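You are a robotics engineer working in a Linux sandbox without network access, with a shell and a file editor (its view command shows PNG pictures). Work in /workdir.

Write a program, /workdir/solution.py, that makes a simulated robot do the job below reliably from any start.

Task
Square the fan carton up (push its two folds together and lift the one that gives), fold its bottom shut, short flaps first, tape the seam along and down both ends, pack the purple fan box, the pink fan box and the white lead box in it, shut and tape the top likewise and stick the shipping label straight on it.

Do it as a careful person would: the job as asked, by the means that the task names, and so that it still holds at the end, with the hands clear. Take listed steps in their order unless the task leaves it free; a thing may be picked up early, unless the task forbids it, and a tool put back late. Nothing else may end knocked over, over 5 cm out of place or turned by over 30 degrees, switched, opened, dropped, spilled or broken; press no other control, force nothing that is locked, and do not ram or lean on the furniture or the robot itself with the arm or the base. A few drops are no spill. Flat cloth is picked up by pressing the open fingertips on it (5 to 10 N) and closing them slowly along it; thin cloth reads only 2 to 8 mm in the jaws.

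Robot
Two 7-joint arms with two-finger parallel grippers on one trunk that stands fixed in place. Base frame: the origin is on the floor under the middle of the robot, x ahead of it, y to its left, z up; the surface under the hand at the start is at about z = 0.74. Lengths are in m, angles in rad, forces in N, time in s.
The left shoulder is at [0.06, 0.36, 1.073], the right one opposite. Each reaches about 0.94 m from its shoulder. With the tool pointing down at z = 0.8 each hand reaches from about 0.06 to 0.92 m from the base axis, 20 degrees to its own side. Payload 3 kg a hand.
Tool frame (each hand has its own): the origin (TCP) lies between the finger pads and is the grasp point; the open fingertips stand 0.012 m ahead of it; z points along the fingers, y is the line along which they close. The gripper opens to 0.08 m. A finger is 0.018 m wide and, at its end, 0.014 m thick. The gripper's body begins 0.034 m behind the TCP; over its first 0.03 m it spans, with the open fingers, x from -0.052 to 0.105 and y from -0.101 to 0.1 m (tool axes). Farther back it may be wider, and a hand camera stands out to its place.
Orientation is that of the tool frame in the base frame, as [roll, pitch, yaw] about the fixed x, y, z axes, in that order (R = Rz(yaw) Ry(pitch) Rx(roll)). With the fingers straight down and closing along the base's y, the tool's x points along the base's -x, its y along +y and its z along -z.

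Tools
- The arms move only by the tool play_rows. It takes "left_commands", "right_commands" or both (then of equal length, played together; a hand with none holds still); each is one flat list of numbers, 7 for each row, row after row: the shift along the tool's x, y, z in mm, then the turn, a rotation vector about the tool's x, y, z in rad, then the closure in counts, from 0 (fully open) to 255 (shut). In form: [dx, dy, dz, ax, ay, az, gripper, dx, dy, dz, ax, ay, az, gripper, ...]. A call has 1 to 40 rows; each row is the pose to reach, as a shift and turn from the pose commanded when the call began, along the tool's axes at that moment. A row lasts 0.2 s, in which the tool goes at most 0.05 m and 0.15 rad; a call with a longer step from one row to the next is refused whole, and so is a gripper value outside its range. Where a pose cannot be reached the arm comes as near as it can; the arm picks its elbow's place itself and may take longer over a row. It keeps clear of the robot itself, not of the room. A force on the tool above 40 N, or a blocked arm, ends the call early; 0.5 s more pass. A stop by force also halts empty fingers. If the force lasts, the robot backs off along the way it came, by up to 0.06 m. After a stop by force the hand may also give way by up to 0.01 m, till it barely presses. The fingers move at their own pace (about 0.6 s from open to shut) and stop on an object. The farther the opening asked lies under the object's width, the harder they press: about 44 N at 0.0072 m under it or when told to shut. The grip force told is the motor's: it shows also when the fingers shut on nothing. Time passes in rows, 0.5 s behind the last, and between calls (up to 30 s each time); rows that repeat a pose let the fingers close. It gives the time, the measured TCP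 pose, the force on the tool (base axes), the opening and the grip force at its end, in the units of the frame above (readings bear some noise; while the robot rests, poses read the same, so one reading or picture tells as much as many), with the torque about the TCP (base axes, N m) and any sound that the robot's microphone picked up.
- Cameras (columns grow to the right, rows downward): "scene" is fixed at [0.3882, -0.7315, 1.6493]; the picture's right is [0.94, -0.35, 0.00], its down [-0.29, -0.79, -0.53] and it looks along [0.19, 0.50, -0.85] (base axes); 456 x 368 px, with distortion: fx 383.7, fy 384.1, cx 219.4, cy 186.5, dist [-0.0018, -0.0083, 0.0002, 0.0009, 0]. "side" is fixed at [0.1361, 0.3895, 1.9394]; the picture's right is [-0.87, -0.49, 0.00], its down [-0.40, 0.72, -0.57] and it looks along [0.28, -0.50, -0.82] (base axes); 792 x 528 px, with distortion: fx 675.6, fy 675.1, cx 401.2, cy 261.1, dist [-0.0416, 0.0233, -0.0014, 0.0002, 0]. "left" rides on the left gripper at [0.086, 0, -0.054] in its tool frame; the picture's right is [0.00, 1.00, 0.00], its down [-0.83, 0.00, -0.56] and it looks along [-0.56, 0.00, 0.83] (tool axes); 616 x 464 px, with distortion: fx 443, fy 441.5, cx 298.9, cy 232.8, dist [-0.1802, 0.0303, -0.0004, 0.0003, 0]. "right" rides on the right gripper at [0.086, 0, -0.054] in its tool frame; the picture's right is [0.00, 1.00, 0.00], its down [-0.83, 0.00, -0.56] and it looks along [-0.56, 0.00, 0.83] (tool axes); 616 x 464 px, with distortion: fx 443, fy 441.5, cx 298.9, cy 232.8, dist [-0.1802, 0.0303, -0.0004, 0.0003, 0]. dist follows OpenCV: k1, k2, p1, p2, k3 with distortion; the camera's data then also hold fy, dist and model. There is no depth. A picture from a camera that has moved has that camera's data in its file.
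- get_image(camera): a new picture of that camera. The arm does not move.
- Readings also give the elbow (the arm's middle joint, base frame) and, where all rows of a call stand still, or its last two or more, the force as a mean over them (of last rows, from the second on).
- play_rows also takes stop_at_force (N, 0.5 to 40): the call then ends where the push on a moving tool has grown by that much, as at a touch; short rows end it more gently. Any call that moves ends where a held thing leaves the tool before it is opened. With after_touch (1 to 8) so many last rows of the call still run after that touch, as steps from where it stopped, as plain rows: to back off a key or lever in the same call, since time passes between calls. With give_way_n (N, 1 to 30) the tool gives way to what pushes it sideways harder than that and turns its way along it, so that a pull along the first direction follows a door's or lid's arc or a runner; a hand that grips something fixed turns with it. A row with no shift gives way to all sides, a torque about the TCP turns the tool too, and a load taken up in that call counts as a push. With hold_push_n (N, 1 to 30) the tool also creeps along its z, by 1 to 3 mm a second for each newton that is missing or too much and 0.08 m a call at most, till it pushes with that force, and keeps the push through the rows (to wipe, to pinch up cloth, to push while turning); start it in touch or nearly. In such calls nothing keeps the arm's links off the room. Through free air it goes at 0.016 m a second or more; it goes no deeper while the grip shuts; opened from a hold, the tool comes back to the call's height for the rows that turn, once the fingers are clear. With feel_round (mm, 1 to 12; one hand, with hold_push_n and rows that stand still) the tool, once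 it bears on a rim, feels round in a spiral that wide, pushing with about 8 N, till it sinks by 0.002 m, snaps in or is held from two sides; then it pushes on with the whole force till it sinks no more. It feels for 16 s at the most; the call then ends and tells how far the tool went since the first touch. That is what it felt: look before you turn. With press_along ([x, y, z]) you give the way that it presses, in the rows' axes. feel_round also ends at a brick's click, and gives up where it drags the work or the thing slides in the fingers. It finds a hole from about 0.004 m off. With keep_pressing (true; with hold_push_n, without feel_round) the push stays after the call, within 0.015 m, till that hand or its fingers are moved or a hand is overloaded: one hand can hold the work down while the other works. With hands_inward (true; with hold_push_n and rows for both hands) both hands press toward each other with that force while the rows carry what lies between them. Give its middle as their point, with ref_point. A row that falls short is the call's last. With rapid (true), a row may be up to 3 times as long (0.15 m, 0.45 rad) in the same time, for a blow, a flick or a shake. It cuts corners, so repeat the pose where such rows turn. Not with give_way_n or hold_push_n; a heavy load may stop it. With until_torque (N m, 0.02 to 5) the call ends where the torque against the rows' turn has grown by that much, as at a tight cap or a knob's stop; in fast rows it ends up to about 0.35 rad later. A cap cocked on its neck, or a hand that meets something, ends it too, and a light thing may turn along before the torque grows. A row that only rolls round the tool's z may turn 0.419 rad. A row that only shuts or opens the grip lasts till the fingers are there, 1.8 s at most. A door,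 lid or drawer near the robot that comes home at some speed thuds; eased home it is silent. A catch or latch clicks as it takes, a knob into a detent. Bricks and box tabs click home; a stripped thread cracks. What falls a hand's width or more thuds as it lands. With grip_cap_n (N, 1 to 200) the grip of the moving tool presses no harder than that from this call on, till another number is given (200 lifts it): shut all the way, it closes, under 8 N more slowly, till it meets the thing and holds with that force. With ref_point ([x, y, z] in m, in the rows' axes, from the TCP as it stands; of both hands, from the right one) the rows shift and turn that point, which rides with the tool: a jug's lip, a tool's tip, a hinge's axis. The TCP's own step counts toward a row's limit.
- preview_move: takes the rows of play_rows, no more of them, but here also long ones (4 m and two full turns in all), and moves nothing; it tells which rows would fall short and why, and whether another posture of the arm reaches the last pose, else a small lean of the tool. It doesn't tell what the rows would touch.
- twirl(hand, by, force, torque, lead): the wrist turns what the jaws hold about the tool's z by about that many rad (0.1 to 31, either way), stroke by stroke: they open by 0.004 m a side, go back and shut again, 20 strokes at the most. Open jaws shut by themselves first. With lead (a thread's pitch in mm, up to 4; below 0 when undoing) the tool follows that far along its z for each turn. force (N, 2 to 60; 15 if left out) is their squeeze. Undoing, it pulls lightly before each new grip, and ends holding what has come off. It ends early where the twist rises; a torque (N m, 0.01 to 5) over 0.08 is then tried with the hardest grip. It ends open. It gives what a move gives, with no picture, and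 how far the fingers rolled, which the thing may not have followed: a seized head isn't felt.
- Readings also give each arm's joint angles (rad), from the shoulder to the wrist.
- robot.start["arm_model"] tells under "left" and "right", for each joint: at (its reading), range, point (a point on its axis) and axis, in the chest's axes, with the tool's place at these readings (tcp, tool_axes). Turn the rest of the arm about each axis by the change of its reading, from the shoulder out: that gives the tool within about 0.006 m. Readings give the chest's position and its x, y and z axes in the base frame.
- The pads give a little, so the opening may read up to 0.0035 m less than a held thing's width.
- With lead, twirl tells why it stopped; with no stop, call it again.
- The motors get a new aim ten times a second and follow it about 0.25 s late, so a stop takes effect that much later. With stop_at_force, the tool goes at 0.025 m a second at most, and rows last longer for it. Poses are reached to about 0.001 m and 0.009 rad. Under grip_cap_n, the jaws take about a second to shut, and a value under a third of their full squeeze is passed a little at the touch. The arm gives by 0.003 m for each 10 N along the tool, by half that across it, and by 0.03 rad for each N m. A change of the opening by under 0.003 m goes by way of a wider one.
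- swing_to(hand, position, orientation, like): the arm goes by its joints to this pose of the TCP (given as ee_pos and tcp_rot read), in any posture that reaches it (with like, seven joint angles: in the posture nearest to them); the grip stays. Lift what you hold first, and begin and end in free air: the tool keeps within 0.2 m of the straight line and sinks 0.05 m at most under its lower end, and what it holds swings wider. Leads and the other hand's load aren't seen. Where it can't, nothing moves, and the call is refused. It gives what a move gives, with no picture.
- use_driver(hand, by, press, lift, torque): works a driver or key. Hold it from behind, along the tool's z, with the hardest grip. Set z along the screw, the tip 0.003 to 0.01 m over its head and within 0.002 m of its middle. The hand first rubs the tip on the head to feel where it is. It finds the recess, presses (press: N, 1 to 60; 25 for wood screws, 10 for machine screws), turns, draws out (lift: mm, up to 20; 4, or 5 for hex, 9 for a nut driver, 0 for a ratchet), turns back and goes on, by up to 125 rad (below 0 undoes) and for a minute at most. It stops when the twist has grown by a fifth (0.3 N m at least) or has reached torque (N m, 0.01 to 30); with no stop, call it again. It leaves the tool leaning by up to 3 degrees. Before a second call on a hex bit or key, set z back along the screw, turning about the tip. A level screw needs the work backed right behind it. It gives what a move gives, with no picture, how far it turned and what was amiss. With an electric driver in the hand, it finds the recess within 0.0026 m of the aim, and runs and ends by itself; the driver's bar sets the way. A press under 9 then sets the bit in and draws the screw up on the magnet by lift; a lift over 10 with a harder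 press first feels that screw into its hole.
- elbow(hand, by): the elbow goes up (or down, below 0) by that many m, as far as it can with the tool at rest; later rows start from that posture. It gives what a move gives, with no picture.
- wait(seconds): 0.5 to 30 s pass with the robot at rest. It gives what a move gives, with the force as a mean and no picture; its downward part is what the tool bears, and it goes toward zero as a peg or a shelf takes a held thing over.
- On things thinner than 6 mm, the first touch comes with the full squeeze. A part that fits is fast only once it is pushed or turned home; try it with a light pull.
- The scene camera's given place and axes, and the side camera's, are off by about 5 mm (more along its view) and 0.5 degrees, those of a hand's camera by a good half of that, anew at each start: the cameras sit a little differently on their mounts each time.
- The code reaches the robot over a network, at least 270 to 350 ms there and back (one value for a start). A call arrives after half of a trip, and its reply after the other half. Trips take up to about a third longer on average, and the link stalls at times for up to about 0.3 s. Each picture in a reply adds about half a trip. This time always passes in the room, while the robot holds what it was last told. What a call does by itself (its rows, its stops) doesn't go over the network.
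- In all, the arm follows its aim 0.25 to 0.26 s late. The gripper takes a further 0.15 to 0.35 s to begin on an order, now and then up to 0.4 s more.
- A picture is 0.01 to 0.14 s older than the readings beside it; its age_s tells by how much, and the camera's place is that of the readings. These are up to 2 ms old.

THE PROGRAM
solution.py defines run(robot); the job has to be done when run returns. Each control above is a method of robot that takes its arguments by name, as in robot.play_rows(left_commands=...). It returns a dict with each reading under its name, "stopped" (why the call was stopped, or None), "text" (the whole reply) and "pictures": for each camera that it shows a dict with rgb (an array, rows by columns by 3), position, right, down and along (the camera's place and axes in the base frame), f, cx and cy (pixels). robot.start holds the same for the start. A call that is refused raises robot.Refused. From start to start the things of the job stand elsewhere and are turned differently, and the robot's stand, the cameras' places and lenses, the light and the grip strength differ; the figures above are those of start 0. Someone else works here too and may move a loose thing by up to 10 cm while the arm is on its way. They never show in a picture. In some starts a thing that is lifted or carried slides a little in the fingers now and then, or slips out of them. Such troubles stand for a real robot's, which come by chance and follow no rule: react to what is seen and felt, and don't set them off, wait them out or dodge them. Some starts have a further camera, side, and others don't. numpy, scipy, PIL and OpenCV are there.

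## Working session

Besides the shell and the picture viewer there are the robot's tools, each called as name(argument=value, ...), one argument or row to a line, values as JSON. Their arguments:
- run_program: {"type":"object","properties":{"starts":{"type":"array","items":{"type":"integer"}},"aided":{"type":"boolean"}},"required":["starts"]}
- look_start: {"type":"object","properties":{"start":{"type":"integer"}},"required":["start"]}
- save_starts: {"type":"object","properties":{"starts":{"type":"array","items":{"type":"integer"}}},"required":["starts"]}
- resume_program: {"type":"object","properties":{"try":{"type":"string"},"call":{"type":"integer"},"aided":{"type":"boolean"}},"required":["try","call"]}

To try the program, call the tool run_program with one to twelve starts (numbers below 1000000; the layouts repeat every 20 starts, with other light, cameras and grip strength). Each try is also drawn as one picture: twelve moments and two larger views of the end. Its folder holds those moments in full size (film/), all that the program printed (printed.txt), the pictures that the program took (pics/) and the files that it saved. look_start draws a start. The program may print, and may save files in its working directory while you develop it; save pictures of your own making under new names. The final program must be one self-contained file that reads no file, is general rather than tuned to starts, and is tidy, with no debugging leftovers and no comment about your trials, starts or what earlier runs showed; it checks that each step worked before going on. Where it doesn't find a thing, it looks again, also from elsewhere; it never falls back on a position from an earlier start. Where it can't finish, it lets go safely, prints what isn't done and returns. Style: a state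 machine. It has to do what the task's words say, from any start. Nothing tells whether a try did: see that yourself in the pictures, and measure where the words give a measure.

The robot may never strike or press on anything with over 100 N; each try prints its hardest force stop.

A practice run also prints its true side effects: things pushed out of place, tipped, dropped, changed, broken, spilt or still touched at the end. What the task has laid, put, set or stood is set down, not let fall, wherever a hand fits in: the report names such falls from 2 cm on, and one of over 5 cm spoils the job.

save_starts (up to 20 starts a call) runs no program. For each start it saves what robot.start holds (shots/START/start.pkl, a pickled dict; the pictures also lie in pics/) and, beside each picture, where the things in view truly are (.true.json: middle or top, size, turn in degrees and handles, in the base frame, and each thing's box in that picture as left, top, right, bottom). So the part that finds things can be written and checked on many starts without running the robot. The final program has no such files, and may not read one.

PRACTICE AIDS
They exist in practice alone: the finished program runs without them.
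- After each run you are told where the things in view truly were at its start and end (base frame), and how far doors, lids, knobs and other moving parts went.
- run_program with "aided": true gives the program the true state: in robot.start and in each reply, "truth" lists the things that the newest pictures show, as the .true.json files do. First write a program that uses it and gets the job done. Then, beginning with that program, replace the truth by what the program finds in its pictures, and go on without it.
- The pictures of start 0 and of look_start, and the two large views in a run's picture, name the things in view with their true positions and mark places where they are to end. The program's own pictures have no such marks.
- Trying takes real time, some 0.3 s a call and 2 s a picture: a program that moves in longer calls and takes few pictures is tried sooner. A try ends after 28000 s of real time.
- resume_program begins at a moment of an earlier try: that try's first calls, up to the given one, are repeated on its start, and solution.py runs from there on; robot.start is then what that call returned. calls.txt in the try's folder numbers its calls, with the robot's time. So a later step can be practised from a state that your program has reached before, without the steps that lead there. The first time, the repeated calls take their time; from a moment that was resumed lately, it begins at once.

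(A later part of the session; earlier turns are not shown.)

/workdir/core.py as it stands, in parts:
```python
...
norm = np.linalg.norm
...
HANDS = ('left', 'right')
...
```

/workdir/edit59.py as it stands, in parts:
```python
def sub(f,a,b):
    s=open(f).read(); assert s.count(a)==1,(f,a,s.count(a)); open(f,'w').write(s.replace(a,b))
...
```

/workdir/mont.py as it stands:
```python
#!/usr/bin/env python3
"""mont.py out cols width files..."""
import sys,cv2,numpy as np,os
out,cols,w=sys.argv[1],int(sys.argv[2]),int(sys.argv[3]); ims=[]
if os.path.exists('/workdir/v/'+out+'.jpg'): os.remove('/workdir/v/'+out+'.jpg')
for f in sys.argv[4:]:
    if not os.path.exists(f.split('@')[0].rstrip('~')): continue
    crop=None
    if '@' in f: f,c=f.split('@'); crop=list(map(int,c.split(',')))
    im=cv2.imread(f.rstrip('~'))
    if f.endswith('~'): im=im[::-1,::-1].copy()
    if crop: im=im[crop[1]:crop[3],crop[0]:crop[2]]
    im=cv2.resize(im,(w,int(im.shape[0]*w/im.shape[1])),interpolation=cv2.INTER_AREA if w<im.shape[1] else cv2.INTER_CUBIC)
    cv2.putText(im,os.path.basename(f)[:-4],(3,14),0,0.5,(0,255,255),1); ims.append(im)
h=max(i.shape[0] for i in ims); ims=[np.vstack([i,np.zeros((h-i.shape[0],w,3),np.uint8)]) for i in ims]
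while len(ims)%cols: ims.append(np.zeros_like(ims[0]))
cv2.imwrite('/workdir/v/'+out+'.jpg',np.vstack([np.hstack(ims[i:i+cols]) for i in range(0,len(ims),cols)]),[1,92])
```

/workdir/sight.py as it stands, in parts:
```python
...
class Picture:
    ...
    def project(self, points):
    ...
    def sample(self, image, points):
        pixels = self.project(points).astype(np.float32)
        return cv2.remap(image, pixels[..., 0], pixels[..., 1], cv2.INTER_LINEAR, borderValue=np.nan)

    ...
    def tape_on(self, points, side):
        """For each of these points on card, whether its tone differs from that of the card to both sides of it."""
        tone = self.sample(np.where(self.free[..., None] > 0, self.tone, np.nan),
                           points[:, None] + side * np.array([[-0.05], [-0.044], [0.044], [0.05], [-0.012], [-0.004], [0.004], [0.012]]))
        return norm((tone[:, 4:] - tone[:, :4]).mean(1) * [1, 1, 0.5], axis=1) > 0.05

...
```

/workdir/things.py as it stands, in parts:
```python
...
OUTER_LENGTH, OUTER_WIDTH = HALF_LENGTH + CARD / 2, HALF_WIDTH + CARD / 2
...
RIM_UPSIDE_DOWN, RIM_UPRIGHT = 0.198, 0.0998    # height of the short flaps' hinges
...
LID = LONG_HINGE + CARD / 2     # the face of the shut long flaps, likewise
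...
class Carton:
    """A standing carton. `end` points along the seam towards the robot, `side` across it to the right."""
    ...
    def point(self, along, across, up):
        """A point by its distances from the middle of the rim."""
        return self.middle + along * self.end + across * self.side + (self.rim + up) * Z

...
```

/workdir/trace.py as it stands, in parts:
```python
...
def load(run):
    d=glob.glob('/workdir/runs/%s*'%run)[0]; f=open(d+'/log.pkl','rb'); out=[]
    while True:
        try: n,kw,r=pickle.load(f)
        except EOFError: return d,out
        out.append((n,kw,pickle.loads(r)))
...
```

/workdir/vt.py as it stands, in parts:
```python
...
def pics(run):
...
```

run_program(
  starts=[420,421,422,423,424,425,426],
)

```text
start 420: the program ran to its end; ended at 938 s after 378 calls; force stops 0; side effects: none; picture: runs/061_start420/film.png
truly, at the start (base frame, m): fan carton middle [0.548, -0.27, 0.742], turned -90.0 degrees; purple fan box middle [0.485, -0.012, 0.778], turned -90.0 degrees; fan carton inside top [0.503, -0.27, 0.843], turned -90.0 degrees; pink fan box middle [0.553, 0.087, 0.778], turned 94.0 degrees; white lead box middle [0.498, -0.091, 0.76], turned -89.0 degrees; shipping label middle [0.668, -0.04, 0.815], turned -90.0 degrees; fan carton back bottom flap middle [0.447, -0.47, 0.753], turned to 0.0 degrees (shut 90.0, open 0.0); fan carton front bottom flap middle [0.447, -0.27, 0.742], turned to 0.0 degrees (shut 90.0, open 0.0); fan carton left bottom flap middle [0.451, -0.25, 0.749], turned to 0.0 degrees (shut 90.0, open 0.0); fan carton right bottom flap middle [0.451, -0.49, 0.745], turned to -0.0 degrees (shut 90.0, open 0.0); fan carton back wall middle [0.548, -0.47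, 0.753], turned to 178.0 degrees (shut 90.0, open 0.0); label feeder middle [0.694, -0.04, 0.777], turned -90.0 degrees; fan carton left wall middle [0.548, -0.25, 0.749], turned to 2.0 degrees (shut 90.0, open 0.0); red scrap tray middle [0.648, 0.275, 0.755], turned -90.0 degrees; fan carton right wall middle [0.548, -0.49, 0.745], turned to 2.0 degrees (shut 90.0, open 0.0); fan carton back top flap middle [0.649, -0.47, 0.753], turned to 0.0 degrees (shut 90.0, open 0.0)
truly, at the end (base frame, m): fan carton middle [0.479, -0.218, 0.792], turned 0.0 degrees; purple fan box middle [0.568, -0.318, 0.785], turned 0.0 degrees; fan carton inside top [0.479, -0.32, 0.748], turned 0.0 degrees; pink fan box middle [0.39, -0.315, 0.785], turned -1.0 degrees; white lead box middle [0.479, -0.317, 0.765], turned 0.0 degrees; shipping label middle [0.668, -0.04, 0.815], turned -90.0 degrees; fan carton back top flap middle [0.481, -0.422, 0.894], turned to -0.1 degrees (shut 90.0, open 0.0); fan carton front top flap middle [0.479, -0.218, 0.894], turned to -0.1 degrees (shut 90.0, open 0.0); fan carton left top flap middle [0.358, -0.32, 0.89], turned to -0.7 degrees (shut 90.0, open 0.0); fan carton right top flap middle [0.602, -0.32, 0.89], turned to -0.0 degrees (shut 90.0, open 0.0)
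truly, parts that move: fan carton back bottom flap turns from 90 (shut) to 0 (open) degrees: 0 at the start, -19.1 to 90.2 on the way, 89.9 at the end; fan carton front bottom flap turns from 90 (shut) to 0 (open) degrees: 0 at the start, -0.1 to 90.2 on the way, 89.9 at the end; fan carton left bottom flap turns from 90 (shut) to 0 (open) degrees: 0 at the start, 0 to 96.9 on the way, 89.8 at the end; fan carton right bottom flap turns from 90 (shut) to 0 (open) degrees: -0 at the start, -0 to 95.7 on the way, 89.8 at the end; fan carton back wall turns from 90 (shut) to 0 (open) degrees: 178 at the start, 45 to 178 on the way, 90.6 at the end; fan carton left wall turns from 90 (shut) to 0 (open) degrees: 2 at the start, 2 to 135 on the way, 89.4 at the end; fan carton right wall turns from 90 (shut) to 0 (open) degrees: 2 at the start, 2 to 135 on the way, 89.4 at the end; fan carton back top flap turns from 90 (shut) to 0 (open) degrees: 0 at the start, -0.5 to 5.8 on the way, -0.1 at the end
#0 layout 12 ['purple', 'white']
#112    pivot -1.3
#183    taped True
#211   pack failed: a move was cut short: out of reach
#213   let_go failed: a move was cut short: out of reach
#215   let_go failed: a move was cut short: out of reach
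#217   let_go failed: a move was cut short: out of reach
#219   let_go failed: a move was cut short: out of reach
#221   let_go failed: a move was cut short: out of reach
#234    inside False
#241    found purple [  0.4851  -0.012  180.3654] False
#271    inside True
#301    inside True
#322   pack failed: dropped white
#333    inside False
#340    found white [  0.3995  -0.0921 186.7191] False
#378    inside True
#378 All done.

start 421: the program ran to its end; ended at 825 s after 365 calls; force stops 0; side effects: pk pink is still touched; picture: runs/061_start421/film.png
truly, at the start (base frame, m): fan carton middle [0.39, -0.078, 0.742], turned -78.0 degrees; purple fan box middle [0.338, 0.208, 0.778], turned -99.0 degrees; fan carton inside top [0.346, -0.087, 0.844], turned -78.0 degrees; pink fan box middle [0.422, 0.315, 0.778], turned -102.0 degrees; white lead box middle [0.312, 0.112, 0.76], turned -103.0 degrees; shipping label middle [0.54, 0.139, 0.815], turned -84.0 degrees; leaflet middle [0.73, -0.244, 0.873], turned -87.0 degrees; fan carton back top flap middle [0.531, -0.252, 0.753], turned to 0.0 degrees (shut 90.0, open 0.0); fan carton front top flap middle [0.489, -0.057, 0.742], turned to 0.0 degrees (shut 90.0, open 0.0); fan carton left top flap middle [0.481, -0.038, 0.749], turned to 0.0 degrees (shut 90.0, open 0.0); fan carton back wall middle [0.432, -0.274, 0.753], turned to 178.0 degrees (shut 90.0, open 0.0); fan carton left wall middle [0.386, -0.058, 0.749], turned to 2.0 degrees (shut 90.0, open 0.0); label feeder middle [0.566, 0.142, 0.777], turned -84.0 degrees; red scrap tray middle [0.498, 0.475, 0.755], turned -90.0 degrees; fan carton back bottom flap middle [0.333, -0.295, 0.753], turned to 0.0 degrees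 (shut 90.0, open 0.0); fan carton left bottom flap middle [0.291, -0.079, 0.749], turned to 0.0 degrees (shut 90.0, open 0.0)
truly, at the end (base frame, m): fan carton middle [0.416, -0.018, 0.792], turned 0.0 degrees; purple fan box middle [0.504, -0.12, 0.786], turned 177.0 degrees; fan carton inside top [0.415, -0.12, 0.748], turned 0.0 degrees; pink fan box middle [0.415, 0.302, 0.994], turned -102.0 degrees; white lead box middle [0.312, 0.112, 0.76], turned -103.0 degrees; shipping label middle [0.54, 0.139, 0.815], turned -84.0 degrees; label feeder middle [0.566, 0.142, 0.777], turned -84.0 degrees; red scrap tray middle [0.498, 0.475, 0.755], turned -90.0 degrees; fan carton front top flap middle [0.416, -0.018, 0.894], turned to 0.7 degrees (shut 90.0, open 0.0); new impeller middle [0.373, 0.515, 0.752], turned -90.0 degrees; broken impeller middle [0.293, 0.595, 0.752], turned -90.0 degrees
truly, parts that move: fan carton back top flap turns from 90 (shut) to 0 (open) degrees: 0 at the start, 0 to 7.3 on the way, 0.7 at the end; fan carton front top flap turns from 90 (shut) to 0 (open) degrees: 0 at the start, -0.1 to 1.5 on the way, 0.7 at the end; fan carton left top flap turns from 90 (shut) to 0 (open) degrees: 0 at the start, 0 to 0 on the way, -0 at the end; fan carton back wall turns from 90 (shut) to 0 (open) degrees: 178 at the start, 45 to 178 on the way, 89.2 at the end; fan carton left wall turns from 90 (shut) to 0 (open) degrees: 2 at the start, 2 to 135 on the way, 90.8 at the end; fan carton back bottom flap turns from 90 (shut) to 0 (open) degrees: 0 at the start, -19.7 to 90.2 on the way, 89.7 at the end; fan carton left bottom flap turns from 90 (shut) to 0 (open) degrees: 0 at the start, 0 to 95.3 on the way, 89.8 at the end; fan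 carton right wall turns from 90 (shut) to 0 (open) degrees: 2 at the start, 2 to 135 on the way, 90.8 at the end
#0 layout 1 ['pink']
#121    pivot -0.4
#172   return_gun failed: a move was cut short: stopped in row 1 (right hand): the held thing left the tool; the commanded pose is now the measured one
#184    gun_attitude upright
#201    taped False
#218    pivot -0.4
#235   start_tape failed: nothing to press on for: right
#257    gun_attitude upright
#274    taped True
#335    inside True
#347   pack failed: a move was cut short: out of reach
#349   let_go failed: a move was cut short: out of reach
#351   let_go failed: a move was cut short: out of reach
#353   let_go failed: a move was cut short: out of reach
#355   let_go failed: a move was cut short: out of reach
#357   let_go failed: a move was cut short: out of reach
#359   let_go failed: a move was cut short: out of reach
#361   let_go failed: a move was cut short: out of reach
#363   let_go failed: a move was cut short: out of reach
#365   let_go failed: a move was cut short: out of reach
#365 Not done: pack the pink box; pack the white box; shut and tape the top; stick the label on.

start 422: the program ran to its end; ended at 943 s after 393 calls; force stops 0; side effects: none; picture: runs/061_start422/film.png
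truly, at the start (base frame, m): fan carton middle [0.561, -0.196, 0.742], turned -98.0 degrees; purple fan box middle [0.531, 0.086, 0.778], turned -92.0 degrees; fan carton inside top [0.517, -0.19, 0.843], turned -98.0 degrees; pink fan box middle [0.547, 0.26, 0.778], turned 10.0 degrees; white lead box middle [0.593, 0.004, 0.76], turned -83.0 degrees; shipping label middle [0.721, 0.049, 0.815], turned -94.0 degrees; fan carton left wall middle [0.564, -0.176, 0.749], turned to 2.0 degrees (shut 90.0, open 0.0); fan carton left bottom flap middle [0.467, -0.162, 0.749], turned to 0.0 degrees (shut 90.0, open 0.0); fan carton front bottom flap middle [0.461, -0.182, 0.742], turned to 0.0 degrees (shut 90.0, open 0.0); fan carton back wall middle [0.533, -0.394, 0.753], turned to 178.0 degrees (shut 90.0, open 0.0); fan carton back bottom flap middle [0.432, -0.38, 0.753], turned to 0.0 degrees (shut 90.0, open 0.0); fan carton left top flap middle [0.66, -0.19, 0.749], turned to 0.0 degrees (shut 90.0, open 0.0); fan carton front top flap middle [0.661, -0.21, 0.742], turned to 0.0 degrees (shut 90.0, open 0.0); fan carton back top flap middle [0.633, -0.408, 0.753], turned to 0.0 degrees (shut 90.0, open 0.0); label feeder middle [0.747, 0.047, 0.777], turned -94.0 degrees; new impeller middle [0.573, 0.415, 0.752], turned -90.0 degrees
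truly, at the end (base frame, m): fan carton middle [0.529, -0.14, 0.792], turned 0.0 degrees; purple fan box middle [0.624, -0.243, 0.785], turned 1.0 degrees; fan carton inside top [0.53, -0.242, 0.748], turned 0.0 degrees; pink fan box middle [0.444, -0.242, 0.785], turned 1.0 degrees; white lead box middle [0.533, -0.24, 0.765], turned 1.0 degrees; shipping label middle [0.721, 0.049, 0.815], turned -94.0 degrees; fan carton back top flap middle [0.536, -0.342, 0.894], turned to 0.9 degrees (shut 90.0, open 0.0); fan carton front top flap middle [0.529, -0.144, 0.894], turned to 5.1 degrees (shut 90.0, open 0.0); fan carton left top flap middle [0.411, -0.242, 0.89], turned to 0.0 degrees (shut 90.0, open 0.0); fan carton right top flap middle [0.655, -0.241, 0.89], turned to -0.7 degrees (shut 90.0, open 0.0)
truly, parts that move: fan carton left wall turns from 90 (shut) to 0 (open) degrees: 2 at the start, 2 to 135 on the way, 88.4 at the end; fan carton left bottom flap turns from 90 (shut) to 0 (open) degrees: 0 at the start, 0 to 96.1 on the way, 89.8 at the end; fan carton front bottom flap turns from 90 (shut) to 0 (open) degrees: 0 at the start, 0 to 90.2 on the way, 90 at the end; fan carton back wall turns from 90 (shut) to 0 (open) degrees: 178 at the start, 45 to 178 on the way, 91.6 at the end; fan carton back bottom flap turns from 90 (shut) to 0 (open) degrees: 0 at the start, -17.4 to 90.2 on the way, 89.9 at the end; fan carton left top flap turns from 90 (shut) to 0 (open) degrees: 0 at the start, 0 to 0 on the way, 0 at the end; fan carton front top flap turns from 90 (shut) to 0 (open) degrees: 0 at the start, -0.7 to 10.2 on the way, 5.1 at the end; fan carton back top flap turns from 90 (shut) to 0 (open) degrees: 0 at the start, -0.8 to 6.1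 on the way, 0.9 at the end
#0 layout 2 ['purple', 'white']
#112    pivot -0.6
#185    taped True
#213   pack failed: a move was cut short: out of reach
#215   let_go failed: a move was cut short: out of reach
#217   let_go failed: a move was cut short: stopped in row 12 (right hand): the held thing left the tool; the commanded pose is now the measured one
#228    inside False
#235    found purple [  0.5461   0.0909 172.4037] False
#265    inside True
#277   pack failed: a move was cut short: stopped in row 20 (left hand): the held thing left the tool; the commanded pose is now the measured one
#288    inside False
#295    found pink [  0.529    0.1203 153.6616] False
#325    inside True
#342   pack failed: dropped white
#353    inside False
#360    found white [  0.5733   0.002  191.7123] False
#393    inside True
#393 All done.

start 423: the program ran to its end; ended at 1483 s after 599 calls; force stops 1, the hardest at 43 N; side effects: none; picture: runs/061_start423/film.png
truly, at the start (base frame, m): fan carton middle [0.481, -0.304, 0.742], turned -78.0 degrees; purple fan box middle [0.434, -0.041, 0.778], turned -99.0 degrees; fan carton inside top [0.438, -0.314, 0.843], turned -78.0 degrees; pink fan box middle [0.426, 0.122, 0.778], turned -111.0 degrees; white lead box middle [0.53, -0.129, 0.76], turned 94.0 degrees; shipping label middle [0.602, -0.013, 0.815], turned -91.0 degrees; fan carton back bottom flap middle [0.425, -0.521, 0.753], turned to 0.0 degrees (shut 90.0, open 0.0); fan carton back wall middle [0.524, -0.5, 0.753], turned to 178.0 degrees (shut 90.0, open 0.0); fan carton left bottom flap middle [0.382, -0.306, 0.749], turned to 0.0 degrees (shut 90.0, open 0.0); fan carton front bottom flap middle [0.382, -0.326, 0.742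], turned to 0.0 degrees (shut 90.0, open 0.0); label feeder middle [0.628, -0.014, 0.777], turned -91.0 degrees; fan carton left wall middle [0.477, -0.285, 0.749], turned to 2.0 degrees (shut 90.0, open 0.0); fan carton back top flap middle [0.623, -0.478, 0.753], turned to 0.0 degrees (shut 90.0, open 0.0); fan carton left top flap middle [0.572, -0.264, 0.749], turned to 0.0 degrees (shut 90.0, open 0.0); fan carton front top flap middle [0.58, -0.283, 0.742], turned to 0.0 degrees (shut 90.0, open 0.0); red tape gun middle [0.508, -0.68, 0.769], turned -5.0 degrees
truly, at the end (base frame, m): fan carton middle [0.471, -0.269, 0.792], turned -6.0 degrees; purple fan box middle [0.551, -0.375, 0.785], turned -7.0 degrees; fan carton inside top [0.46, -0.37, 0.748], turned -6.0 degrees; pink fan box middle [0.374, -0.359, 0.785], turned 175.0 degrees; white lead box middle [0.526, -0.127, 0.76], turned 97.0 degrees; shipping label middle [0.602, -0.013, 0.815], turned -91.0 degrees; fan carton back top flap middle [0.453, -0.471, 0.894], turned to 0.6 degrees (shut 90.0, open 0.0); new impeller middle [0.473, 0.315, 0.752], turned -90.0 degrees; fan carton right top flap middle [0.585, -0.383, 0.89], turned to -1.4 degrees (shut 90.0, open 0.0); fan carton left top flap middle [0.341, -0.358, 0.89], turned to -0.0 degrees (shut 90.0, open 0.0); fan carton back wall middle [0.453, -0.472, 0.793], turned to 91.1 degrees (shut 90.0, open 0.0); red scrap tray middle [0.598, 0.275, 0.755], turned -90.0 degrees; red tape gun middle [0.507, -0.681, 0.769], turned -5.0 degrees; fan carton front top flap middle [0.469, -0.287, 0.89], turned to 21.3 degrees (shut 90.0, open 0.0); neck fan body middle [0.572, 0.485, 0.769], turned -90.0 degrees
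truly, parts that move: fan carton back bottom flap turns from 90 (shut) to 0 (open) degrees: 0 at the start, -19.6 to 90.2 on the way, 89.9 at the end; fan carton back wall turns from 90 (shut) to 0 (open) degrees: 178 at the start, 45 to 178 on the way, 91.1 at the end; fan carton left bottom flap turns from 90 (shut) to 0 (open) degrees: 0 at the start, 0 to 95.5 on the way, 89.8 at the end; fan carton front bottom flap turns from 90 (shut) to 0 (open) degrees: 0 at the start, -0.2 to 90.2 on the way, 89.9 at the end; fan carton left wall turns from 90 (shut) to 0 (open) degrees: 2 at the start, 2 to 135 on the way, 88.9 at the end; fan carton back top flap turns from 90 (shut) to 0 (open) degrees: 0 at the start, -0.1 to 7.5 on the way, 0.6 at the end; fan carton left top flap turns from 90 (shut) to 0 (open) degrees: 0 at the start, -0.1 to 0 on the way, -0 at the end; fan carton front top flap turns from 90 (shut) to 0 (open) degrees: 0 at the start, -0.4 to 37.7 on the way, 21.3 at the end
#0 layout 3 ['pink', 'white']
#125    pivot -0.7
#199    taped True
#245    inside True
#257   pack failed: a move was cut short: out of reach
#259   let_go failed: a move was cut short: out of reach
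#261   let_go failed: a move was cut short: out of reach
#263   let_go failed: a move was cut short: out of reach
#265   let_go failed: a move was cut short: out of reach
#267   let_go failed: a move was cut short: out of reach
#269   let_go failed: a move was cut short: out of reach
#271   let_go failed: a move was cut short: out of reach
#284    inside False
#291    found pink [  0.4268   0.1218 159.1736] False
#332    inside True
#344   pack failed: a move was cut short: stopped in row 22 (right hand): the force on the tool passed its limit at 43 N (the readings are from after the stop); the commanded pose is now the measured one
#357    inside False
#364    found white [  0.5262  -0.1245 184.012 ] False
#377   pack failed: the white box does not go in
#390    inside False
#397    found white [  0.5262  -0.1253 184.1119] False
#410   pack failed: the white box does not go in
#423    inside False
#430    found white [  0.5247  -0.1265 184.8356] False
#443   pack failed: the white box does not go in
#456    inside False
#463    found white [  0.5237  -0.1269 184.9633] False
#476   pack failed: the white box does not go in
#489    inside False
#496    found white [  0.5241  -0.1265 184.6541] False
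#509   pack failed: the white box does not go in
#522    inside False
#529    found white [  0.5228  -0.1266 185.5769] False
#542   pack failed: the white box does not go in
#555    inside False
#562    found white [  0.5232  -0.127  186.0863] False
#575   pack failed: the white box does not go in
#588    inside False
#595    found white [  0.5227  -0.1271 186.478 ] False
#599 Not done: pack the white box; shut and tape the top; stick the label on.

start 424: the program ran to its end; ended at 815 s after 332 calls; force stops 0; side effects: none; picture: runs/061_start424/film.png
truly, at the start (base frame, m): purple fan box middle [0.404, 0.074, 0.778], turned -90.0 degrees; fan carton inside top [0.403, -0.12, 0.843], turned -90.0 degrees; pink fan box middle [0.361, 0.295, 0.778], turned -160.0 degrees; white lead box middle [0.529, 0.243, 0.76], turned -3.0 degrees; shipping label middle [0.568, 0.11, 0.815], turned -90.0 degrees; fan carton left wall middle [0.448, -0.1, 0.749], turned to 2.0 degrees (shut 90.0, open 0.0); fan carton left top flap middle [0.545, -0.1, 0.749], turned to 0.0 degrees (shut 90.0, open 0.0); fan carton front top flap middle [0.549, -0.12, 0.742], turned to 0.0 degrees (shut 90.0, open 0.0); fan carton back wall middle [0.448, -0.32, 0.753], turned to 178.0 degrees (shut 90.0, open 0.0); fan carton back top flap middle [0.549, -0.32, 0.753], turned to 0.0 degrees (shut 90.0, open 0.0); label feeder middle [0.594, 0.11, 0.777], turned -90.0 degrees; fan carton left bottom flap middle [0.351, -0.1, 0.749], turned to 0.0 degrees (shut 90.0, open 0.0); fan carton front bottom flap middle [0.347, -0.12, 0.742], turned to 0.0 degrees (shut 90.0, open 0.0); red scrap tray middle [0.548, 0.425, 0.755], turned -90.0 degrees; fan carton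 back bottom flap middle [0.347, -0.32, 0.753], turned to 0.0 degrees (shut 90.0, open 0.0); leaflet middle [0.787, -0.24, 0.873], turned -90.0 degrees
truly, at the end (base frame, m): fan carton middle [0.457, -0.059, 0.792], turned 0.0 degrees; purple fan box middle [0.547, -0.156, 0.785], turned -179.0 degrees; fan carton inside top [0.456, -0.16, 0.748], turned 0.0 degrees; pink fan box middle [0.368, -0.16, 0.785], turned -178.0 degrees; white lead box middle [0.458, -0.161, 0.764], turned 0.0 degrees; shipping label middle [0.568, 0.11, 0.815], turned -90.0 degrees; fan carton back top flap middle [0.458, -0.261, 0.894], turned to 0.6 degrees (shut 90.0, open 0.0); fan carton front top flap middle [0.457, -0.059, 0.894], turned to 0.5 degrees (shut 90.0, open 0.0); fan carton left top flap middle [0.336, -0.159, 0.89], turned to 0.0 degrees (shut 90.0, open 0.0); fan carton right top flap middle [0.579, -0.161, 0.89], turned to -0.0 degrees (shut 90.0, open 0.0)
truly, parts that move: fan carton left wall turns from 90 (shut) to 0 (open) degrees: 2 at the start, 2 to 135 on the way, 89 at the end; fan carton left top flap turns from 90 (shut) to 0 (open) degrees: 0 at the start, 0 to 0 on the way, 0 at the end; fan carton front top flap turns from 90 (shut) to 0 (open) degrees: 0 at the start, -0.2 to 1.4 on the way, 0.5 at the end; fan carton back wall turns from 90 (shut) to 0 (open) degrees: 178 at the start, 45 to 178 on the way, 91 at the end; fan carton back top flap turns from 90 (shut) to 0 (open) degrees: 0 at the start, 0 to 6.8 on the way, 0.6 at the end; fan carton left bottom flap turns from 90 (shut) to 0 (open) degrees: 0 at the start, 0 to 95.9 on the way, 89.8 at the end; fan carton front bottom flap turns from 90 (shut) to 0 (open) degrees: 0 at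 the start, -0.3 to 90.2 on the way, 89.9 at the end; fan carton back bottom flap turns from 90 (shut) to 0 (open) degrees: 0 at the start, -17 to 90.2 on the way, 89.9 at the end
#0 layout 11 ['pink']
#114    pivot -0.2
#187    taped True
#248    inside True
#260   pack failed: a move was cut short: out of reach
#273    inside False
#280    found pink [  0.3614   0.2956 110.5831] False
#310    inside True
#332    inside True
#332 All done.

start 425: the program ran to its end; ended at 929 s after 394 calls; force stops 0; side effects: none; picture: runs/061_start425/film.png
truly, at the start (base frame, m): fan carton middle [0.448, -0.17, 0.742], turned -90.0 degrees; purple fan box middle [0.385, 0.088, 0.778], turned -90.0 degrees; fan carton inside top [0.403, -0.17, 0.843], turned -90.0 degrees; pink fan box middle [0.342, 0.25, 0.778], turned -66.0 degrees; white lead box middle [0.398, 0.009, 0.76], turned -89.0 degrees; shipping label middle [0.568, 0.06, 0.815], turned -90.0 degrees; leaflet middle [0.787, -0.29, 0.873], turned -90.0 degrees; fan carton back top flap middle [0.549, -0.37, 0.753], turned to 0.0 degrees (shut 90.0, open 0.0); label feeder middle [0.594, 0.06, 0.777], turned -90.0 degrees; fan carton right top flap middle [0.545, -0.39, 0.745], turned to -0.0 degrees (shut 90.0, open 0.0); fan carton back wall middle [0.448, -0.37, 0.753], turned to 178.0 degrees (shut 90.0, open 0.0); fan carton right wall middle [0.448, -0.39, 0.745], turned to 2.0 degrees (shut 90.0, open 0.0); fan carton front top flap middle [0.549, -0.17, 0.742], turned to 0.0 degrees (shut 90.0, open 0.0); red scrap tray middle [0.548, 0.375, 0.755], turned -90.0 degrees; fan carton left top flap middle [0.545, -0.15, 0.749], turned to 0.0 degrees (shut 90.0, open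 0.0); new impeller middle [0.423, 0.415, 0.752], turned -90.0 degrees
truly, at the end (base frame, m): fan carton middle [0.456, -0.118, 0.792], turned -1.0 degrees; purple fan box middle [0.547, -0.217, 0.786], turned -178.0 degrees; fan carton inside top [0.455, -0.22, 0.748], turned -1.0 degrees; pink fan box middle [0.368, -0.224, 0.786], turned 3.0 degrees; white lead box middle [0.458, -0.218, 0.765], turned 1.0 degrees; shipping label middle [0.568, 0.06, 0.815], turned -90.0 degrees; fan carton back top flap middle [0.459, -0.323, 0.894], turned to -0.8 degrees (shut 90.0, open 0.0); fan carton front top flap middle [0.456, -0.117, 0.894], turned to -0.8 degrees (shut 90.0, open 0.0); fan carton left top flap middle [0.336, -0.218, 0.89], turned to -0.0 degrees (shut 90.0, open 0.0); fan carton right top flap middle [0.58, -0.222, 0.89], turned to 0.0 degrees (shut 90.0, open 0.0)
truly, parts that move: fan carton back top flap turns from 90 (shut) to 0 (open) degrees: 0 at the start, -0.8 to 8.8 on the way, -0.8 at the end; fan carton right top flap turns from 90 (shut) to 0 (open) degrees: -0 at the start, -0 to -0 on the way, 0 at the end; fan carton back wall turns from 90 (shut) to 0 (open) degrees: 178 at the start, 45 to 178 on the way, 91.9 at the end; fan carton right wall turns from 90 (shut) to 0 (open) degrees: 2 at the start, 2 to 135 on the way, 88.1 at the end; fan carton front top flap turns from 90 (shut) to 0 (open) degrees: 0 at the start, -1.1 to 1.8 on the way, -0.8 at the end; fan carton left top flap turns from 90 (shut) to 0 (open) degrees: 0 at the start, 0 to 0 on the way, -0 at the end; fan carton back bottom flap turns from 90 (shut) to 0 (open) degrees: 0 at the start, -20.2 to 90.2 on the way, 89.8 at the end; fan carton right bottom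 flap turns from 90 (shut) to 0 (open) degrees: -0 at the start, -0 to 97.8 on the way, 89.8 at the end
#0 layout 18 ['pink', 'white']
#117    pivot -0.2
#194    taped True
#255    inside True
#267   pack failed: a move was cut short: out of reach
#269   let_go failed: a move was cut short: out of reach
#271   let_go failed: a move was cut short: out of reach
#284    inside False
#291    found pink [  0.3422   0.2502 204.2524] False
#321    inside True
#338   pack failed: dropped white
#349    inside False
#356    found white [  0.3953   0.0067 175.2121] False
#394    inside True
#394 All done.

start 426: the program ran to its end; ended at 768 s after 326 calls; force stops 0; side effects: none; picture: runs/061_start426/film.png
truly, at the start (base frame, m): fan carton middle [0.466, -0.114, 0.742], turned -80.0 degrees; purple fan box middle [0.504, 0.168, 0.778], turned -97.0 degrees; fan carton inside top [0.422, -0.122, 0.843], turned -80.0 degrees; pink fan box middle [0.569, 0.271, 0.778], turned 77.0 degrees; white lead box middle [0.448, 0.082, 0.76], turned -79.0 degrees; shipping label middle [0.679, 0.138, 0.815], turned -103.0 degrees; fan carton back top flap middle [0.601, -0.292, 0.753], turned to 0.0 degrees (shut 90.0, open 0.0); leaflet middle [0.853, -0.303, 0.873], turned -93.0 degrees; fan carton back wall middle [0.502, -0.31, 0.753], turned to 178.0 degrees (shut 90.0, open 0.0); fan carton front top flap middle [0.566, -0.096, 0.742], turned to 0.0 degrees (shut 90.0, open 0.0); fan carton left top flap middle [0.558, -0.077, 0.749], turned to 0.0 degrees (shut 90.0, open 0.0); label feeder middle [0.704, 0.132, 0.777], turned -103.0 degrees; fan carton left wall middle [0.462, -0.094, 0.749], turned to 2.0 degrees (shut 90.0, open 0.0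); fan carton back bottom flap middle [0.402, -0.328, 0.753], turned to 0.0 degrees (shut 90.0, open 0.0); red scrap tray middle [0.648, 0.425, 0.755], turned -90.0 degrees; red tape gun middle [0.556, -0.524, 0.769], turned -5.0 degrees
truly, at the end (base frame, m): fan carton middle [0.478, -0.044, 0.792], turned -1.0 degrees; purple fan box middle [0.567, -0.141, 0.785], turned 2.0 degrees; fan carton inside top [0.477, -0.146, 0.748], turned -1.0 degrees; pink fan box middle [0.388, -0.143, 0.785], turned -2.0 degrees; white lead box middle [0.477, -0.145, 0.764], turned 0.0 degrees; shipping label middle [0.679, 0.138, 0.815], turned -103.0 degrees; fan carton back top flap middle [0.477, -0.247, 0.894], turned to 0.6 degrees (shut 90.0, open 0.0); fan carton front top flap middle [0.478, -0.044, 0.894], turned to 0.5 degrees (shut 90.0, open 0.0); fan carton left top flap middle [0.355, -0.145, 0.89], turned to -0.7 degrees (shut 90.0, open 0.0); fan carton right top flap middle [0.599, -0.147, 0.89], turned to -0.0 degrees (shut 90.0, open 0.0)
truly, parts that move: fan carton back top flap turns from 90 (shut) to 0 (open) degrees: 0 at the start, -0.5 to 6.8 on the way, 0.6 at the end; fan carton back wall turns from 90 (shut) to 0 (open) degrees: 178 at the start, 45 to 178 on the way, 90.4 at the end; fan carton front top flap turns from 90 (shut) to 0 (open) degrees: 0 at the start, 0 to 2 on the way, 0.5 at the end; fan carton left top flap turns from 90 (shut) to 0 (open) degrees: 0 at the start, -0.7 to 0 on the way, -0.7 at the end; fan carton left wall turns from 90 (shut) to 0 (open) degrees: 2 at the start, 2 to 135 on the way, 89.6 at the end; fan carton back bottom flap turns from 90 (shut) to 0 (open) degrees: 0 at the start, -18.7 to 90.2 on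 the way, 89.9 at the end; fan carton right bottom flap turns from 90 (shut) to 0 (open) degrees: -0 at the start, -0 to 94.8 on the way, 89.8 at the end; fan carton right wall turns from 90 (shut) to 0 (open) degrees: 2 at the start, 2 to 135 on the way, 89.6 at the end
#0 layout 16 ['pink']
#110    pivot -0.8
#178    taped True
#239    inside True
#256   pack failed: dropped pink
#267    inside False
#274    found pink [  0.5609   0.2872 166.0051] False
#304    inside True
#326    inside True
#326 All done.
```

```bash
cd /workdir && export OMP_NUM_THREADS=1 OPENBLAS_NUM_THREADS=1 && cp bak/solution_060.py solution.py && python3 - <<'EOF'
import pickle,numpy as np,glob
np.set_printoptions(precision=3,suppress=True,linewidth=170)
for r in (420,421,422,423,425):
    f=open('runs/061_start%d/finds.pkl'%r,'rb'); o=[]
    while True:
        try: n,fn,name,g,res,_=pickle.load(f)
        except EOFError: break
        if len(g)==8 and n>195 and res[0] is not None and n<400: o.append('%d:%s'%(n,np.round(res[0][4:]).astype(int)))
        if r==421 and 160<n<280 and len(g)==4: print('  ',n,res)
        if r==421 and 160<n<280 and name=='gun': print('   gun',n,res)
    print(r,' '.join(o))
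EOF
timeout 100 python3 trace.py 061_start421 168 176 | cut -c1-230; timeout 100 python3 trace.py 061_start421 218 236 | cut -c1-200; ls runs/061_start421/pics | grep png | sed -n '18,42p' | tr '\n' ' '
```

```text
420 199:[0 0 2 0] 234:[0 0 2 0] 271:[0 0 2 0] 301:[0 0 2 0] 333:[0 0 2 0] 356:[ 0  0  2 -1] 378:[ 0  0  2 -1]
   gun 184 (array([ 0.421, -0.46 , 17.866]), np.float32(0.8989345))
   190 (array([  0.444,  -0.064, 235.597,  88.635]), np.float32(0.8354204))
   gun 205 (array([ 0.421, -0.459, 18.035]), np.float32(0.9254471))
   gun 257 (array([ 0.423, -0.452, 15.175]), np.float32(0.8896307))
   263 (array([  0.433,  -0.078, 234.921,  88.391]), np.float32(0.8684602))
421 305:[0 0 2 0] 335:[0 0 2 0]
422 201:[0 0 1 1] 228:[-1  1  4  2] 265:[-1  0  6  0] 288:[0 0 6 1] 325:[-1  0  6  0] 353:[0 0 6 1] 393:[0 0 6 0]
423 215:[-1  1  2 -1] 245:[-1  1  1 -1] 284:[-1  1  1 -1] 332:[-1  1  1 -1] 357:[-2 -1 22 -2] 390:[-2 -1 22 -2]
425 225:[0 0 1 1] 255:[0 0 2 0] 284:[0 0 2 1] 321:[0 0 1 1] 349:[0 0 1 1] 372:[ 0  0  0 -1] 394:[ 0  0  0 -1]
168 return _move(s,left,right,**k)| R F0,1,-4 g22 
169 return _move(s,left,right,**k)| R F1,1,-4 g22 
170 swing prepare(right=[above, grip])| R F0,-0,-4 g22 
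171 return _move(s,left,right,**k)| R F0,1,0 g0 
172 return _move(s,left,right,**k)| R F-0,0,0 g0 !!stopped in row 1 (right hand): the held thing left the tool; the commanded pose is now the measured one
173 return _move(s,left,right,**k)| L F-1,1,-1 g80 R F-1,0,-1 g16 
174 return _move(s,left,right,**k)| L F0,0,-0 g80 R F0,-0,-0 g16 
175 return _move(s,left,right,**k)| L F0,0,0 g80 R F0,0,0 g16 
176 return _move(s,left,right,**k)| L F1,-0,-0 g80 R F0,0,0 g16 
219 return _move(s,left,right,**k)| R F0,-0,-5 g22 
220 return _move(s,left,right,**k)| R F0,-1,-4 g22 
221 return _move(s,left,right,**k)| R F1,-0,-4 g22 
222 return _move(s,left,right,**k)| R F0,0,-4 g22 
223 return _move(s,left,right,**k)| R F0,-0,-4 g22 
224 return _move(s,left,right,**k)| R F-0,0,-4 g22 
225 return _move(s,left,right,**k)| R F-0,0,-3 g22 
226 return _move(s,left,right,**k)| R F1,0,-4 g22 
227 return _move(s,left,right,**k)| R F0,0,-4 g22 
228 return _move(s,left,right,**k)| R F1,1,-4 g22 
229 return _move(s,left,right,**k)| R F0,1,-5 g22 
230 return _move(s,left,right,**k)| R F1,0,-5 g22 
231 return _move(s,left,right,**k)| R F-0,1,-4 g22 
232 return _move(s,left,right,**k)| R F1,0,-5 g22 
233 return _move(s,left,right,**k)| R F1,0,-4 g22 
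234 return _move(s,left,right,**k)| R F-0,0,-4 g22 
235 return _move(s,left,right,**k)| R F1,1,-4 g22 
236 return _move(s,left,right,**k)| R F-0,-0,-3 g22 
090_left.png 091_right.png 134_right.png 138_right.png 141_right.png 144_right.png 153_right.png 218_right.png 223_right.png 228_left.png 229_right.png 237_right.png 241_right.png 246_right.png 248_right.png 251_right.png 260_right.png 297_right.png 301_right.png 307_left.png 308_right.png 315_right.png 319_right.png 335_left.png 336_right.png 
```

```bash
cd /workdir && export OMP_NUM_THREADS=1 OPENBLAS_NUM_THREADS=1 && P=runs/061_start421/pics; python3 mont.py a 4 400 $P/228_left.png $P/229_right.png $P/237_right.png $P/241_right.png $P/307_left.png $P/308_right.png $P/315_right.png $P/319_right.png; cat t_tape2.py | cut -c1-220; cat trace.py | head -20 | cut -c1-200
```

```text
exec(open('vt.py').read()); np.set_printoptions(precision=2)
for run in sys.argv[1:]:
    d,L=load(run); P=pics(run); idx=[i for i,(n,kw,r) in enumerate(L) if n=='get_image' and kw['camera'] in HANDS]
    f=open(d+'/finds.pkl','rb')
    while True:
        try: n,fn,name,g,(pl,s),T=pickle.load(f)
        except EOFError: break
        if name!='carton' or len(g)!=4 or L[n][1]['where'][-1][0]!='check_tape' or s<.62: continue
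        c=Carton(*pl,RIM_UPSIDE_DOWN if T['fan carton']['centre'][2]>.84 else RIM_UPRIGHT); k=idx.index(n)
        for sg,p in zip((1,-1),P[k+1:k+3]):
            pts=c.point(sg*OUTER_LENGTH,0,LID-np.array([.012,.018,.024,.03,.036,.075,.085])[:,None])
            t=p.sample(p.tone,pts[:,None]+c.side*np.array([[-.05],[-.044],[.044],[.05],[-.012],[-.004],[.004],[.012]]))
            D=t[:,4:].mean(1)-t[:,:4].mean(1)
            print(run[-7:],'T' if c.rim<.15 else 'B',sg,' '.join('%d/%d/%d'%tuple(100*x) for x in D),'|',' '.join('%d'%(100*x) for x in norm(D,axis=1)))
"""trace.py RUN [from to] [q]"""
import sys,glob,pickle,re,numpy as np
def load(run):
    d=glob.glob('/workdir/runs/%s*'%run)[0]; f=open(d+'/log.pkl','rb'); out=[]
    while True:
        try: n,kw,r=pickle.load(f)
        except EOFError: return d,out
        out.append((n,kw,pickle.loads(r)))
if __name__=='__main__':
    d,L=load(sys.argv[1]); src=open(d+'/solution.py').read().split('\n'); a=[int(x) for x in sys.argv[2:] if x.lstrip('-').isdigit()]; a=(a+[0,10**6][len(a):]); T={}; last=''
    if a[0]<0: a[0]+=len(L)
    for i,(n,kw,r) in enumerate(L):
        if isinstance(r,dict):
            for t in r.get('truth',[]): T[t['name']]=t
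        if not a[0]<=i<=a[1] or n=='start': continue
        w=kw.get('where',[]); line=src[w[0][1]-1].strip().replace('hands.','').replace('self.','')[:34] if w else ''
        if isinstance(r,str): print(i,n,line,'REFUSED',r); continue
        if n=='get_image':
            if 'p' in sys.argv[2:]: print(i,'pic',kw['camera'])
            continue
```

View /workdir/v/a.jpg

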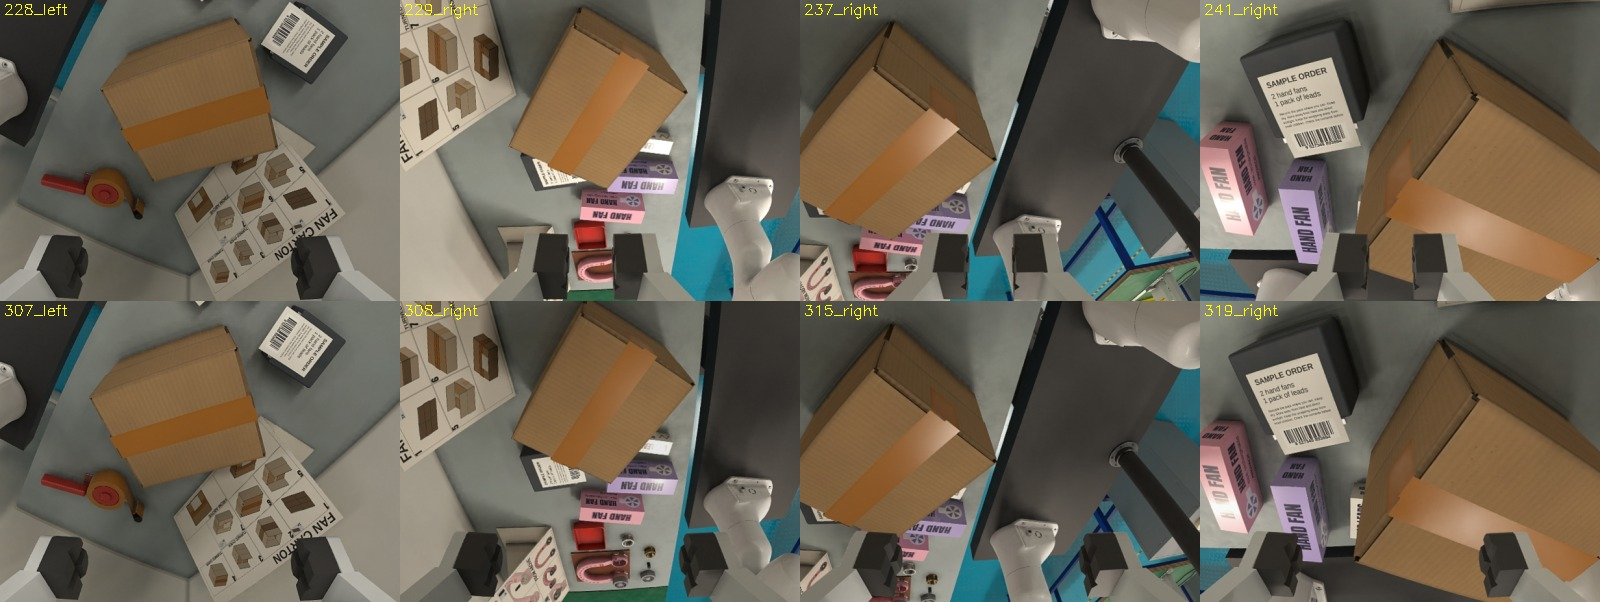

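```bash
cd /workdir && export OMP_NUM_THREADS=1 OPENBLAS_NUM_THREADS=1 && cat vt.py | cut -c1-200; cat t_check.py | cut -c1-220; cat > t_tape3.py <<'EOF'
exec(open('vt.py').read()); np.set_printoptions(precision=2)
for run in sys.argv[1:]:
    d,L=load(run); P=pics(run); idx=[i for i,(n,kw,r) in enumerate(L) if n=='get_image' and kw['camera'] in HANDS]
    f=open(d+'/finds.pkl','rb')
    while True:
        try: n,fn,name,g,(pl,s),T=pickle.load(f)
        except EOFError: break
        if name!='carton' or len(g)!=4 or 'check_tape' not in [w[0] for w in L[n][1]['where']] or s<.62: continue
        c=Carton(*pl,RIM_UPSIDE_DOWN); k=idx.index(n)
        seam=c.point(np.linspace(-0.115, 0.115, 24)[:, None], 0, LID)
        print(run,n,'seam',[''.join('.#'[int(x)] for x in p.tape_on(seam,c.side)) for p in P[k-1:k+1]])
        for sg,p in zip((1,-1),P[k+1:k+3]):
            pts=c.point(sg*OUTER_LENGTH,0,LID-np.r_[np.linspace(.010,.034,7),.08,.09][:,None])
            t=p.sample(p.tone,pts[:,None]+c.side*np.array([[-.05],[-.044],[.044],[.05],[-.012],[-.004],[.004],[.012]]))
            D=t[:,4:].mean(1)-t[:,:4].mean(1)
            print('   ',sg,' '.join('%d/%d/%d'%tuple(100*x) for x in D),'|',' '.join('%d'%(100*x) for x in norm(D*[1,1,.5],axis=1)))
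EOF
timeout 300 python3 t_tape3.py 061_start421
```

```text
import glob,sys,time,pickle,os
for f in('core.py','things.py','sight.py','layouts.py'): exec(open(f).read())
from trace import load
np.set_printoptions(precision=1,suppress=True,linewidth=200)
def pics(run):
    d,L=load(run); grey={}; M={h:Mount() for h in HANDS}; out=[]; last=L[0][2]
    for n,kw,r in L:
        if n=='get_image':
            c=kw['camera']
            if c not in HANDS: continue
            p=r['pictures'][c]; grey.setdefault(c,table_tone(p['rgb'])); P=Picture(p,M[c],grey[c],last[c+'_finger_gap']); len(M[c].views)<7 and M[c].learn(P); P.rgb=p['rgb']; P.cam=c; P.where=kw['wher
        elif isinstance(r,dict): last=r
    return out
def draw(P,items):
    im=P.rgb[...,::-1].copy(); im[P.free==0]//=2
    for sh,pl in items:
        if pl is None: continue
        c=sh.parts(pl); w,nn=P.outline(c)
        for q in P.project(w@np.vstack(c)):
            if abs(q).max()<3000: cv2.circle(im,tuple(q.round().astype(int)),1,(0,255,0),-1)
    return im
def sheet(ims,cols,w,name='a'):
    ims=[cv2.resize(i,(w,w*464//616),interpolation=cv2.INTER_AREA) for i in ims]
    while len(ims)%cols: ims.append(ims[0]*0)
    cv2.imwrite('v/%s.jpg'%name,np.vstack([np.hstack(ims[i:i+cols]) for i in range(0,len(ims),cols)]),[1,92])
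def tru(n):
    T=things(n%20); o={}
    for k,nm in(('purple','purple fan box'),('pink','pink fan box'),('white','white lead box'),('label','shipping label')): o[k]=np.array([*T[nm]['centre'][:2],T[nm]['yaw']+90])
    if 'fan carton' in T: c=T['fan carton']; o['flat']=np.array([*(np.array(c['centre'])+.1*heading(c['yaw']))[:2],c['yaw']])
    return o
SH=SHAPES
def err(pl,t): return 'none' if pl is None else '%s'%np.array([*(pl[:2]-t[:2])*1000,wrap(pl[2]-t[2],180)]) if t is not None else '(%.3f %.3f %.1f)'%tuple(pl[:3])
"""t_check.py RUN.. : unfolded (near wall | lid | far wall) views of both seams and of the end, from pics/ alone -> v/chk.jpg"""
import sys,glob,json
for f in ('core.py','things.py','sight.py'): exec(open('/workdir/'+f).read())
def load(f):
    d=json.load(open(f[:-3]+'json')); d['rgb']=cv2.imread(f)[...,::-1].copy(); return d
def pic(d,grey): p=Picture(d,Mount(),grey,0.08); p.rgb=d['rgb']; return p
S=.001
def view(p,pts): return cv2.remap(p.rgb,*np.moveaxis(p.project(pts).astype(np.float32),-1,0),cv2.INTER_CUBIC)
def norm_(im): return np.clip((im.astype(float)/np.median(im[...,1])-1)*170+110,0,255).astype(np.uint8)
def fit(P,rim):
    aims=[p.cast(np.array([p.eye+rotation(p.turn[:,0],0)@p.turn[:,2]]),TABLE+rim)[0] for p in P]
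    pl,s=Shape.carton(rim,True).find(P,[*np.mean(aims,0)[:2],210,90],.15,40); return Carton(*pl,rim)
rows=[]
for run in sys.argv[1:]:
  for d in sorted(glob.glob('/workdir/runs/%s*'%run)):
    F=sorted(glob.glob(d+'/pics/*_left.png')+glob.glob(d+'/pics/*_right.png'),key=lambda f:int(f.split('/')[-1].split('_')[0])); z=[json.load(open(f[:-3]+'json'))['position'][2] for f in F]
    grey={h:table_tone(load([f for f in F if h in f][1])['rgb']) for h in HANDS}; G=lambda f:pic(load(f),grey['left' if 'left' in f else 'right'])
    ks=[k for k in range(2,len(F)-1) if 'left' in F[k-2] and all('right' in f for f in F[k-1:k+2]) and abs(z[k]-1.24)<.01 and abs(z[k+1]-1.12)<.01]
    row=[]; last={}
    for k in ks: last[RIM_UPSIDE_DOWN if z[k-1]>1.31 else RIM_UPRIGHT]=k
    ac=np.arange(-.06,.06,S)[:,None,None]
    for rim in (RIM_UPSIDE_DOWN,RIM_UPRIGHT):
        if rim not in last: row.append(np.zeros((120,462,3),np.uint8)); continue
        k=last[rim]; P=[G(f) for f in F[k-2:k+2]]; c=fit(P[:2],rim); dn=np.arange(0,.1,S)[:,None]
        w=[norm_(view(p,c.point(s*OUTER_LENGTH,ac,LID-dn))) for p,s in((P[2],1),(P[3],-1))]
        for x in w: x[:6,::10]=255; x[:12,50]=255
        bar=np.zeros((120,3,3),np.uint8)
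        row.append(np.hstack([w[0][:,::-1],bar,norm_(view(P[1],c.point(np.arange(.124,-.1235,-S)[:,None],ac,LID))),bar,w[1],bar+255,bar[:,:2]+255,bar+255]))
    P=[G(f) for f in F[-2:]]
    try: c=fit(P,RIM_UPRIGHT); e=view(P[0],c.point(np.arange(.14,-.14,-.002)[:,None],ac*2,LID))
    except Exception: e=np.zeros((120,140,3),np.uint8)
    r=np.hstack(row+[e]); cv2.putText(r,d[-3:],(2,115),0,.5,(255,255,0),1); rows+=[r,np.zeros((4,r.shape[1],3),np.uint8)]
cv2.imwrite('/workdir/v/chk.jpg',np.vstack(rows)[...,::-1],[1,92])
061_start421 190 seam ['########################', '########################']
    1 12/-9/0 13/-10/-5 12/-10/-5 11/-10/-4 11/-9/-3 11/-8/-3 12/-7/-3 0/1/1 0/0/0 | 16 17 16 15 15 14 14 1 0
    -1 13/-7/-3 12/-7/0 11/-4/1 11/-3/2 10/-2/4 9/-2/4 8/-1/6 0/0/-1 -1/0/-1 | 15 14 12 12 10 10 9 0 1
061_start421 263 seam ['########################', '########################']
    1 12/-9/0 12/-10/-2 12/-8/-3 11/-8/-2 11/-7/-2 11/-6/-1 11/-6/-1 0/0/1 0/0/0 | 15 16 15 14 13 13 13 1 0
    -1 10/-7/0 10/-5/1 10/-3/2 9/-2/4 9/0/5 8/0/7 7/1/8 0/1/-1 -1/1/-1 | 13 11 10 9 9 8 8 1 2
```

```bash
cd /workdir && export OMP_NUM_THREADS=1 OPENBLAS_NUM_THREADS=1 && python3 - <<'EOF'
from edit59 import sub
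sub('t_tape3.py',"""            print('   ',sg,' '.join('%d/%d/%d'%tuple(100*x) for x in D),""","""            print('   ',sg,p.tape_on(pts,c.side).astype(int),p.project(pts[0]-c.side*.05).round(),p.project(pts[6]-c.side*.05).round(),""")
EOF
timeout 300 python3 t_tape3.py 061_start421 061_start424
```

```text
061_start421 190 seam ['########################', '########################']
    1 [1 1 1 1 1 1 1 0 0] [260. 207.] [256. 192.] | 16 17 16 15 15 14 14 1 0
    -1 [0 0 0 1 1 1 1 0 0] [260. 347.] [264. 320.] | 15 14 12 12 10 10 9 0 1
061_start421 263 seam ['########################', '########################']
    1 [1 1 1 1 1 1 1 0 0] [260. 209.] [257. 194.] | 15 16 15 14 13 13 13 1 0
    -1 [1 1 1 1 1 1 1 0 0] [264. 344.] [267. 317.] | 13 11 10 9 9 8 8 1 2
061_start424 176 seam ['########################', '########################']
    1 [1 1 1 1 1 1 1 0 0] [258. 238.] [254. 222.] | 17 14 13 12 12 13 13 0 0
    -1 [1 1 1 1 1 1 1 0 0] [282. 337.] [287. 311.] | 21 23 23 26 26 27 26 2 1
```

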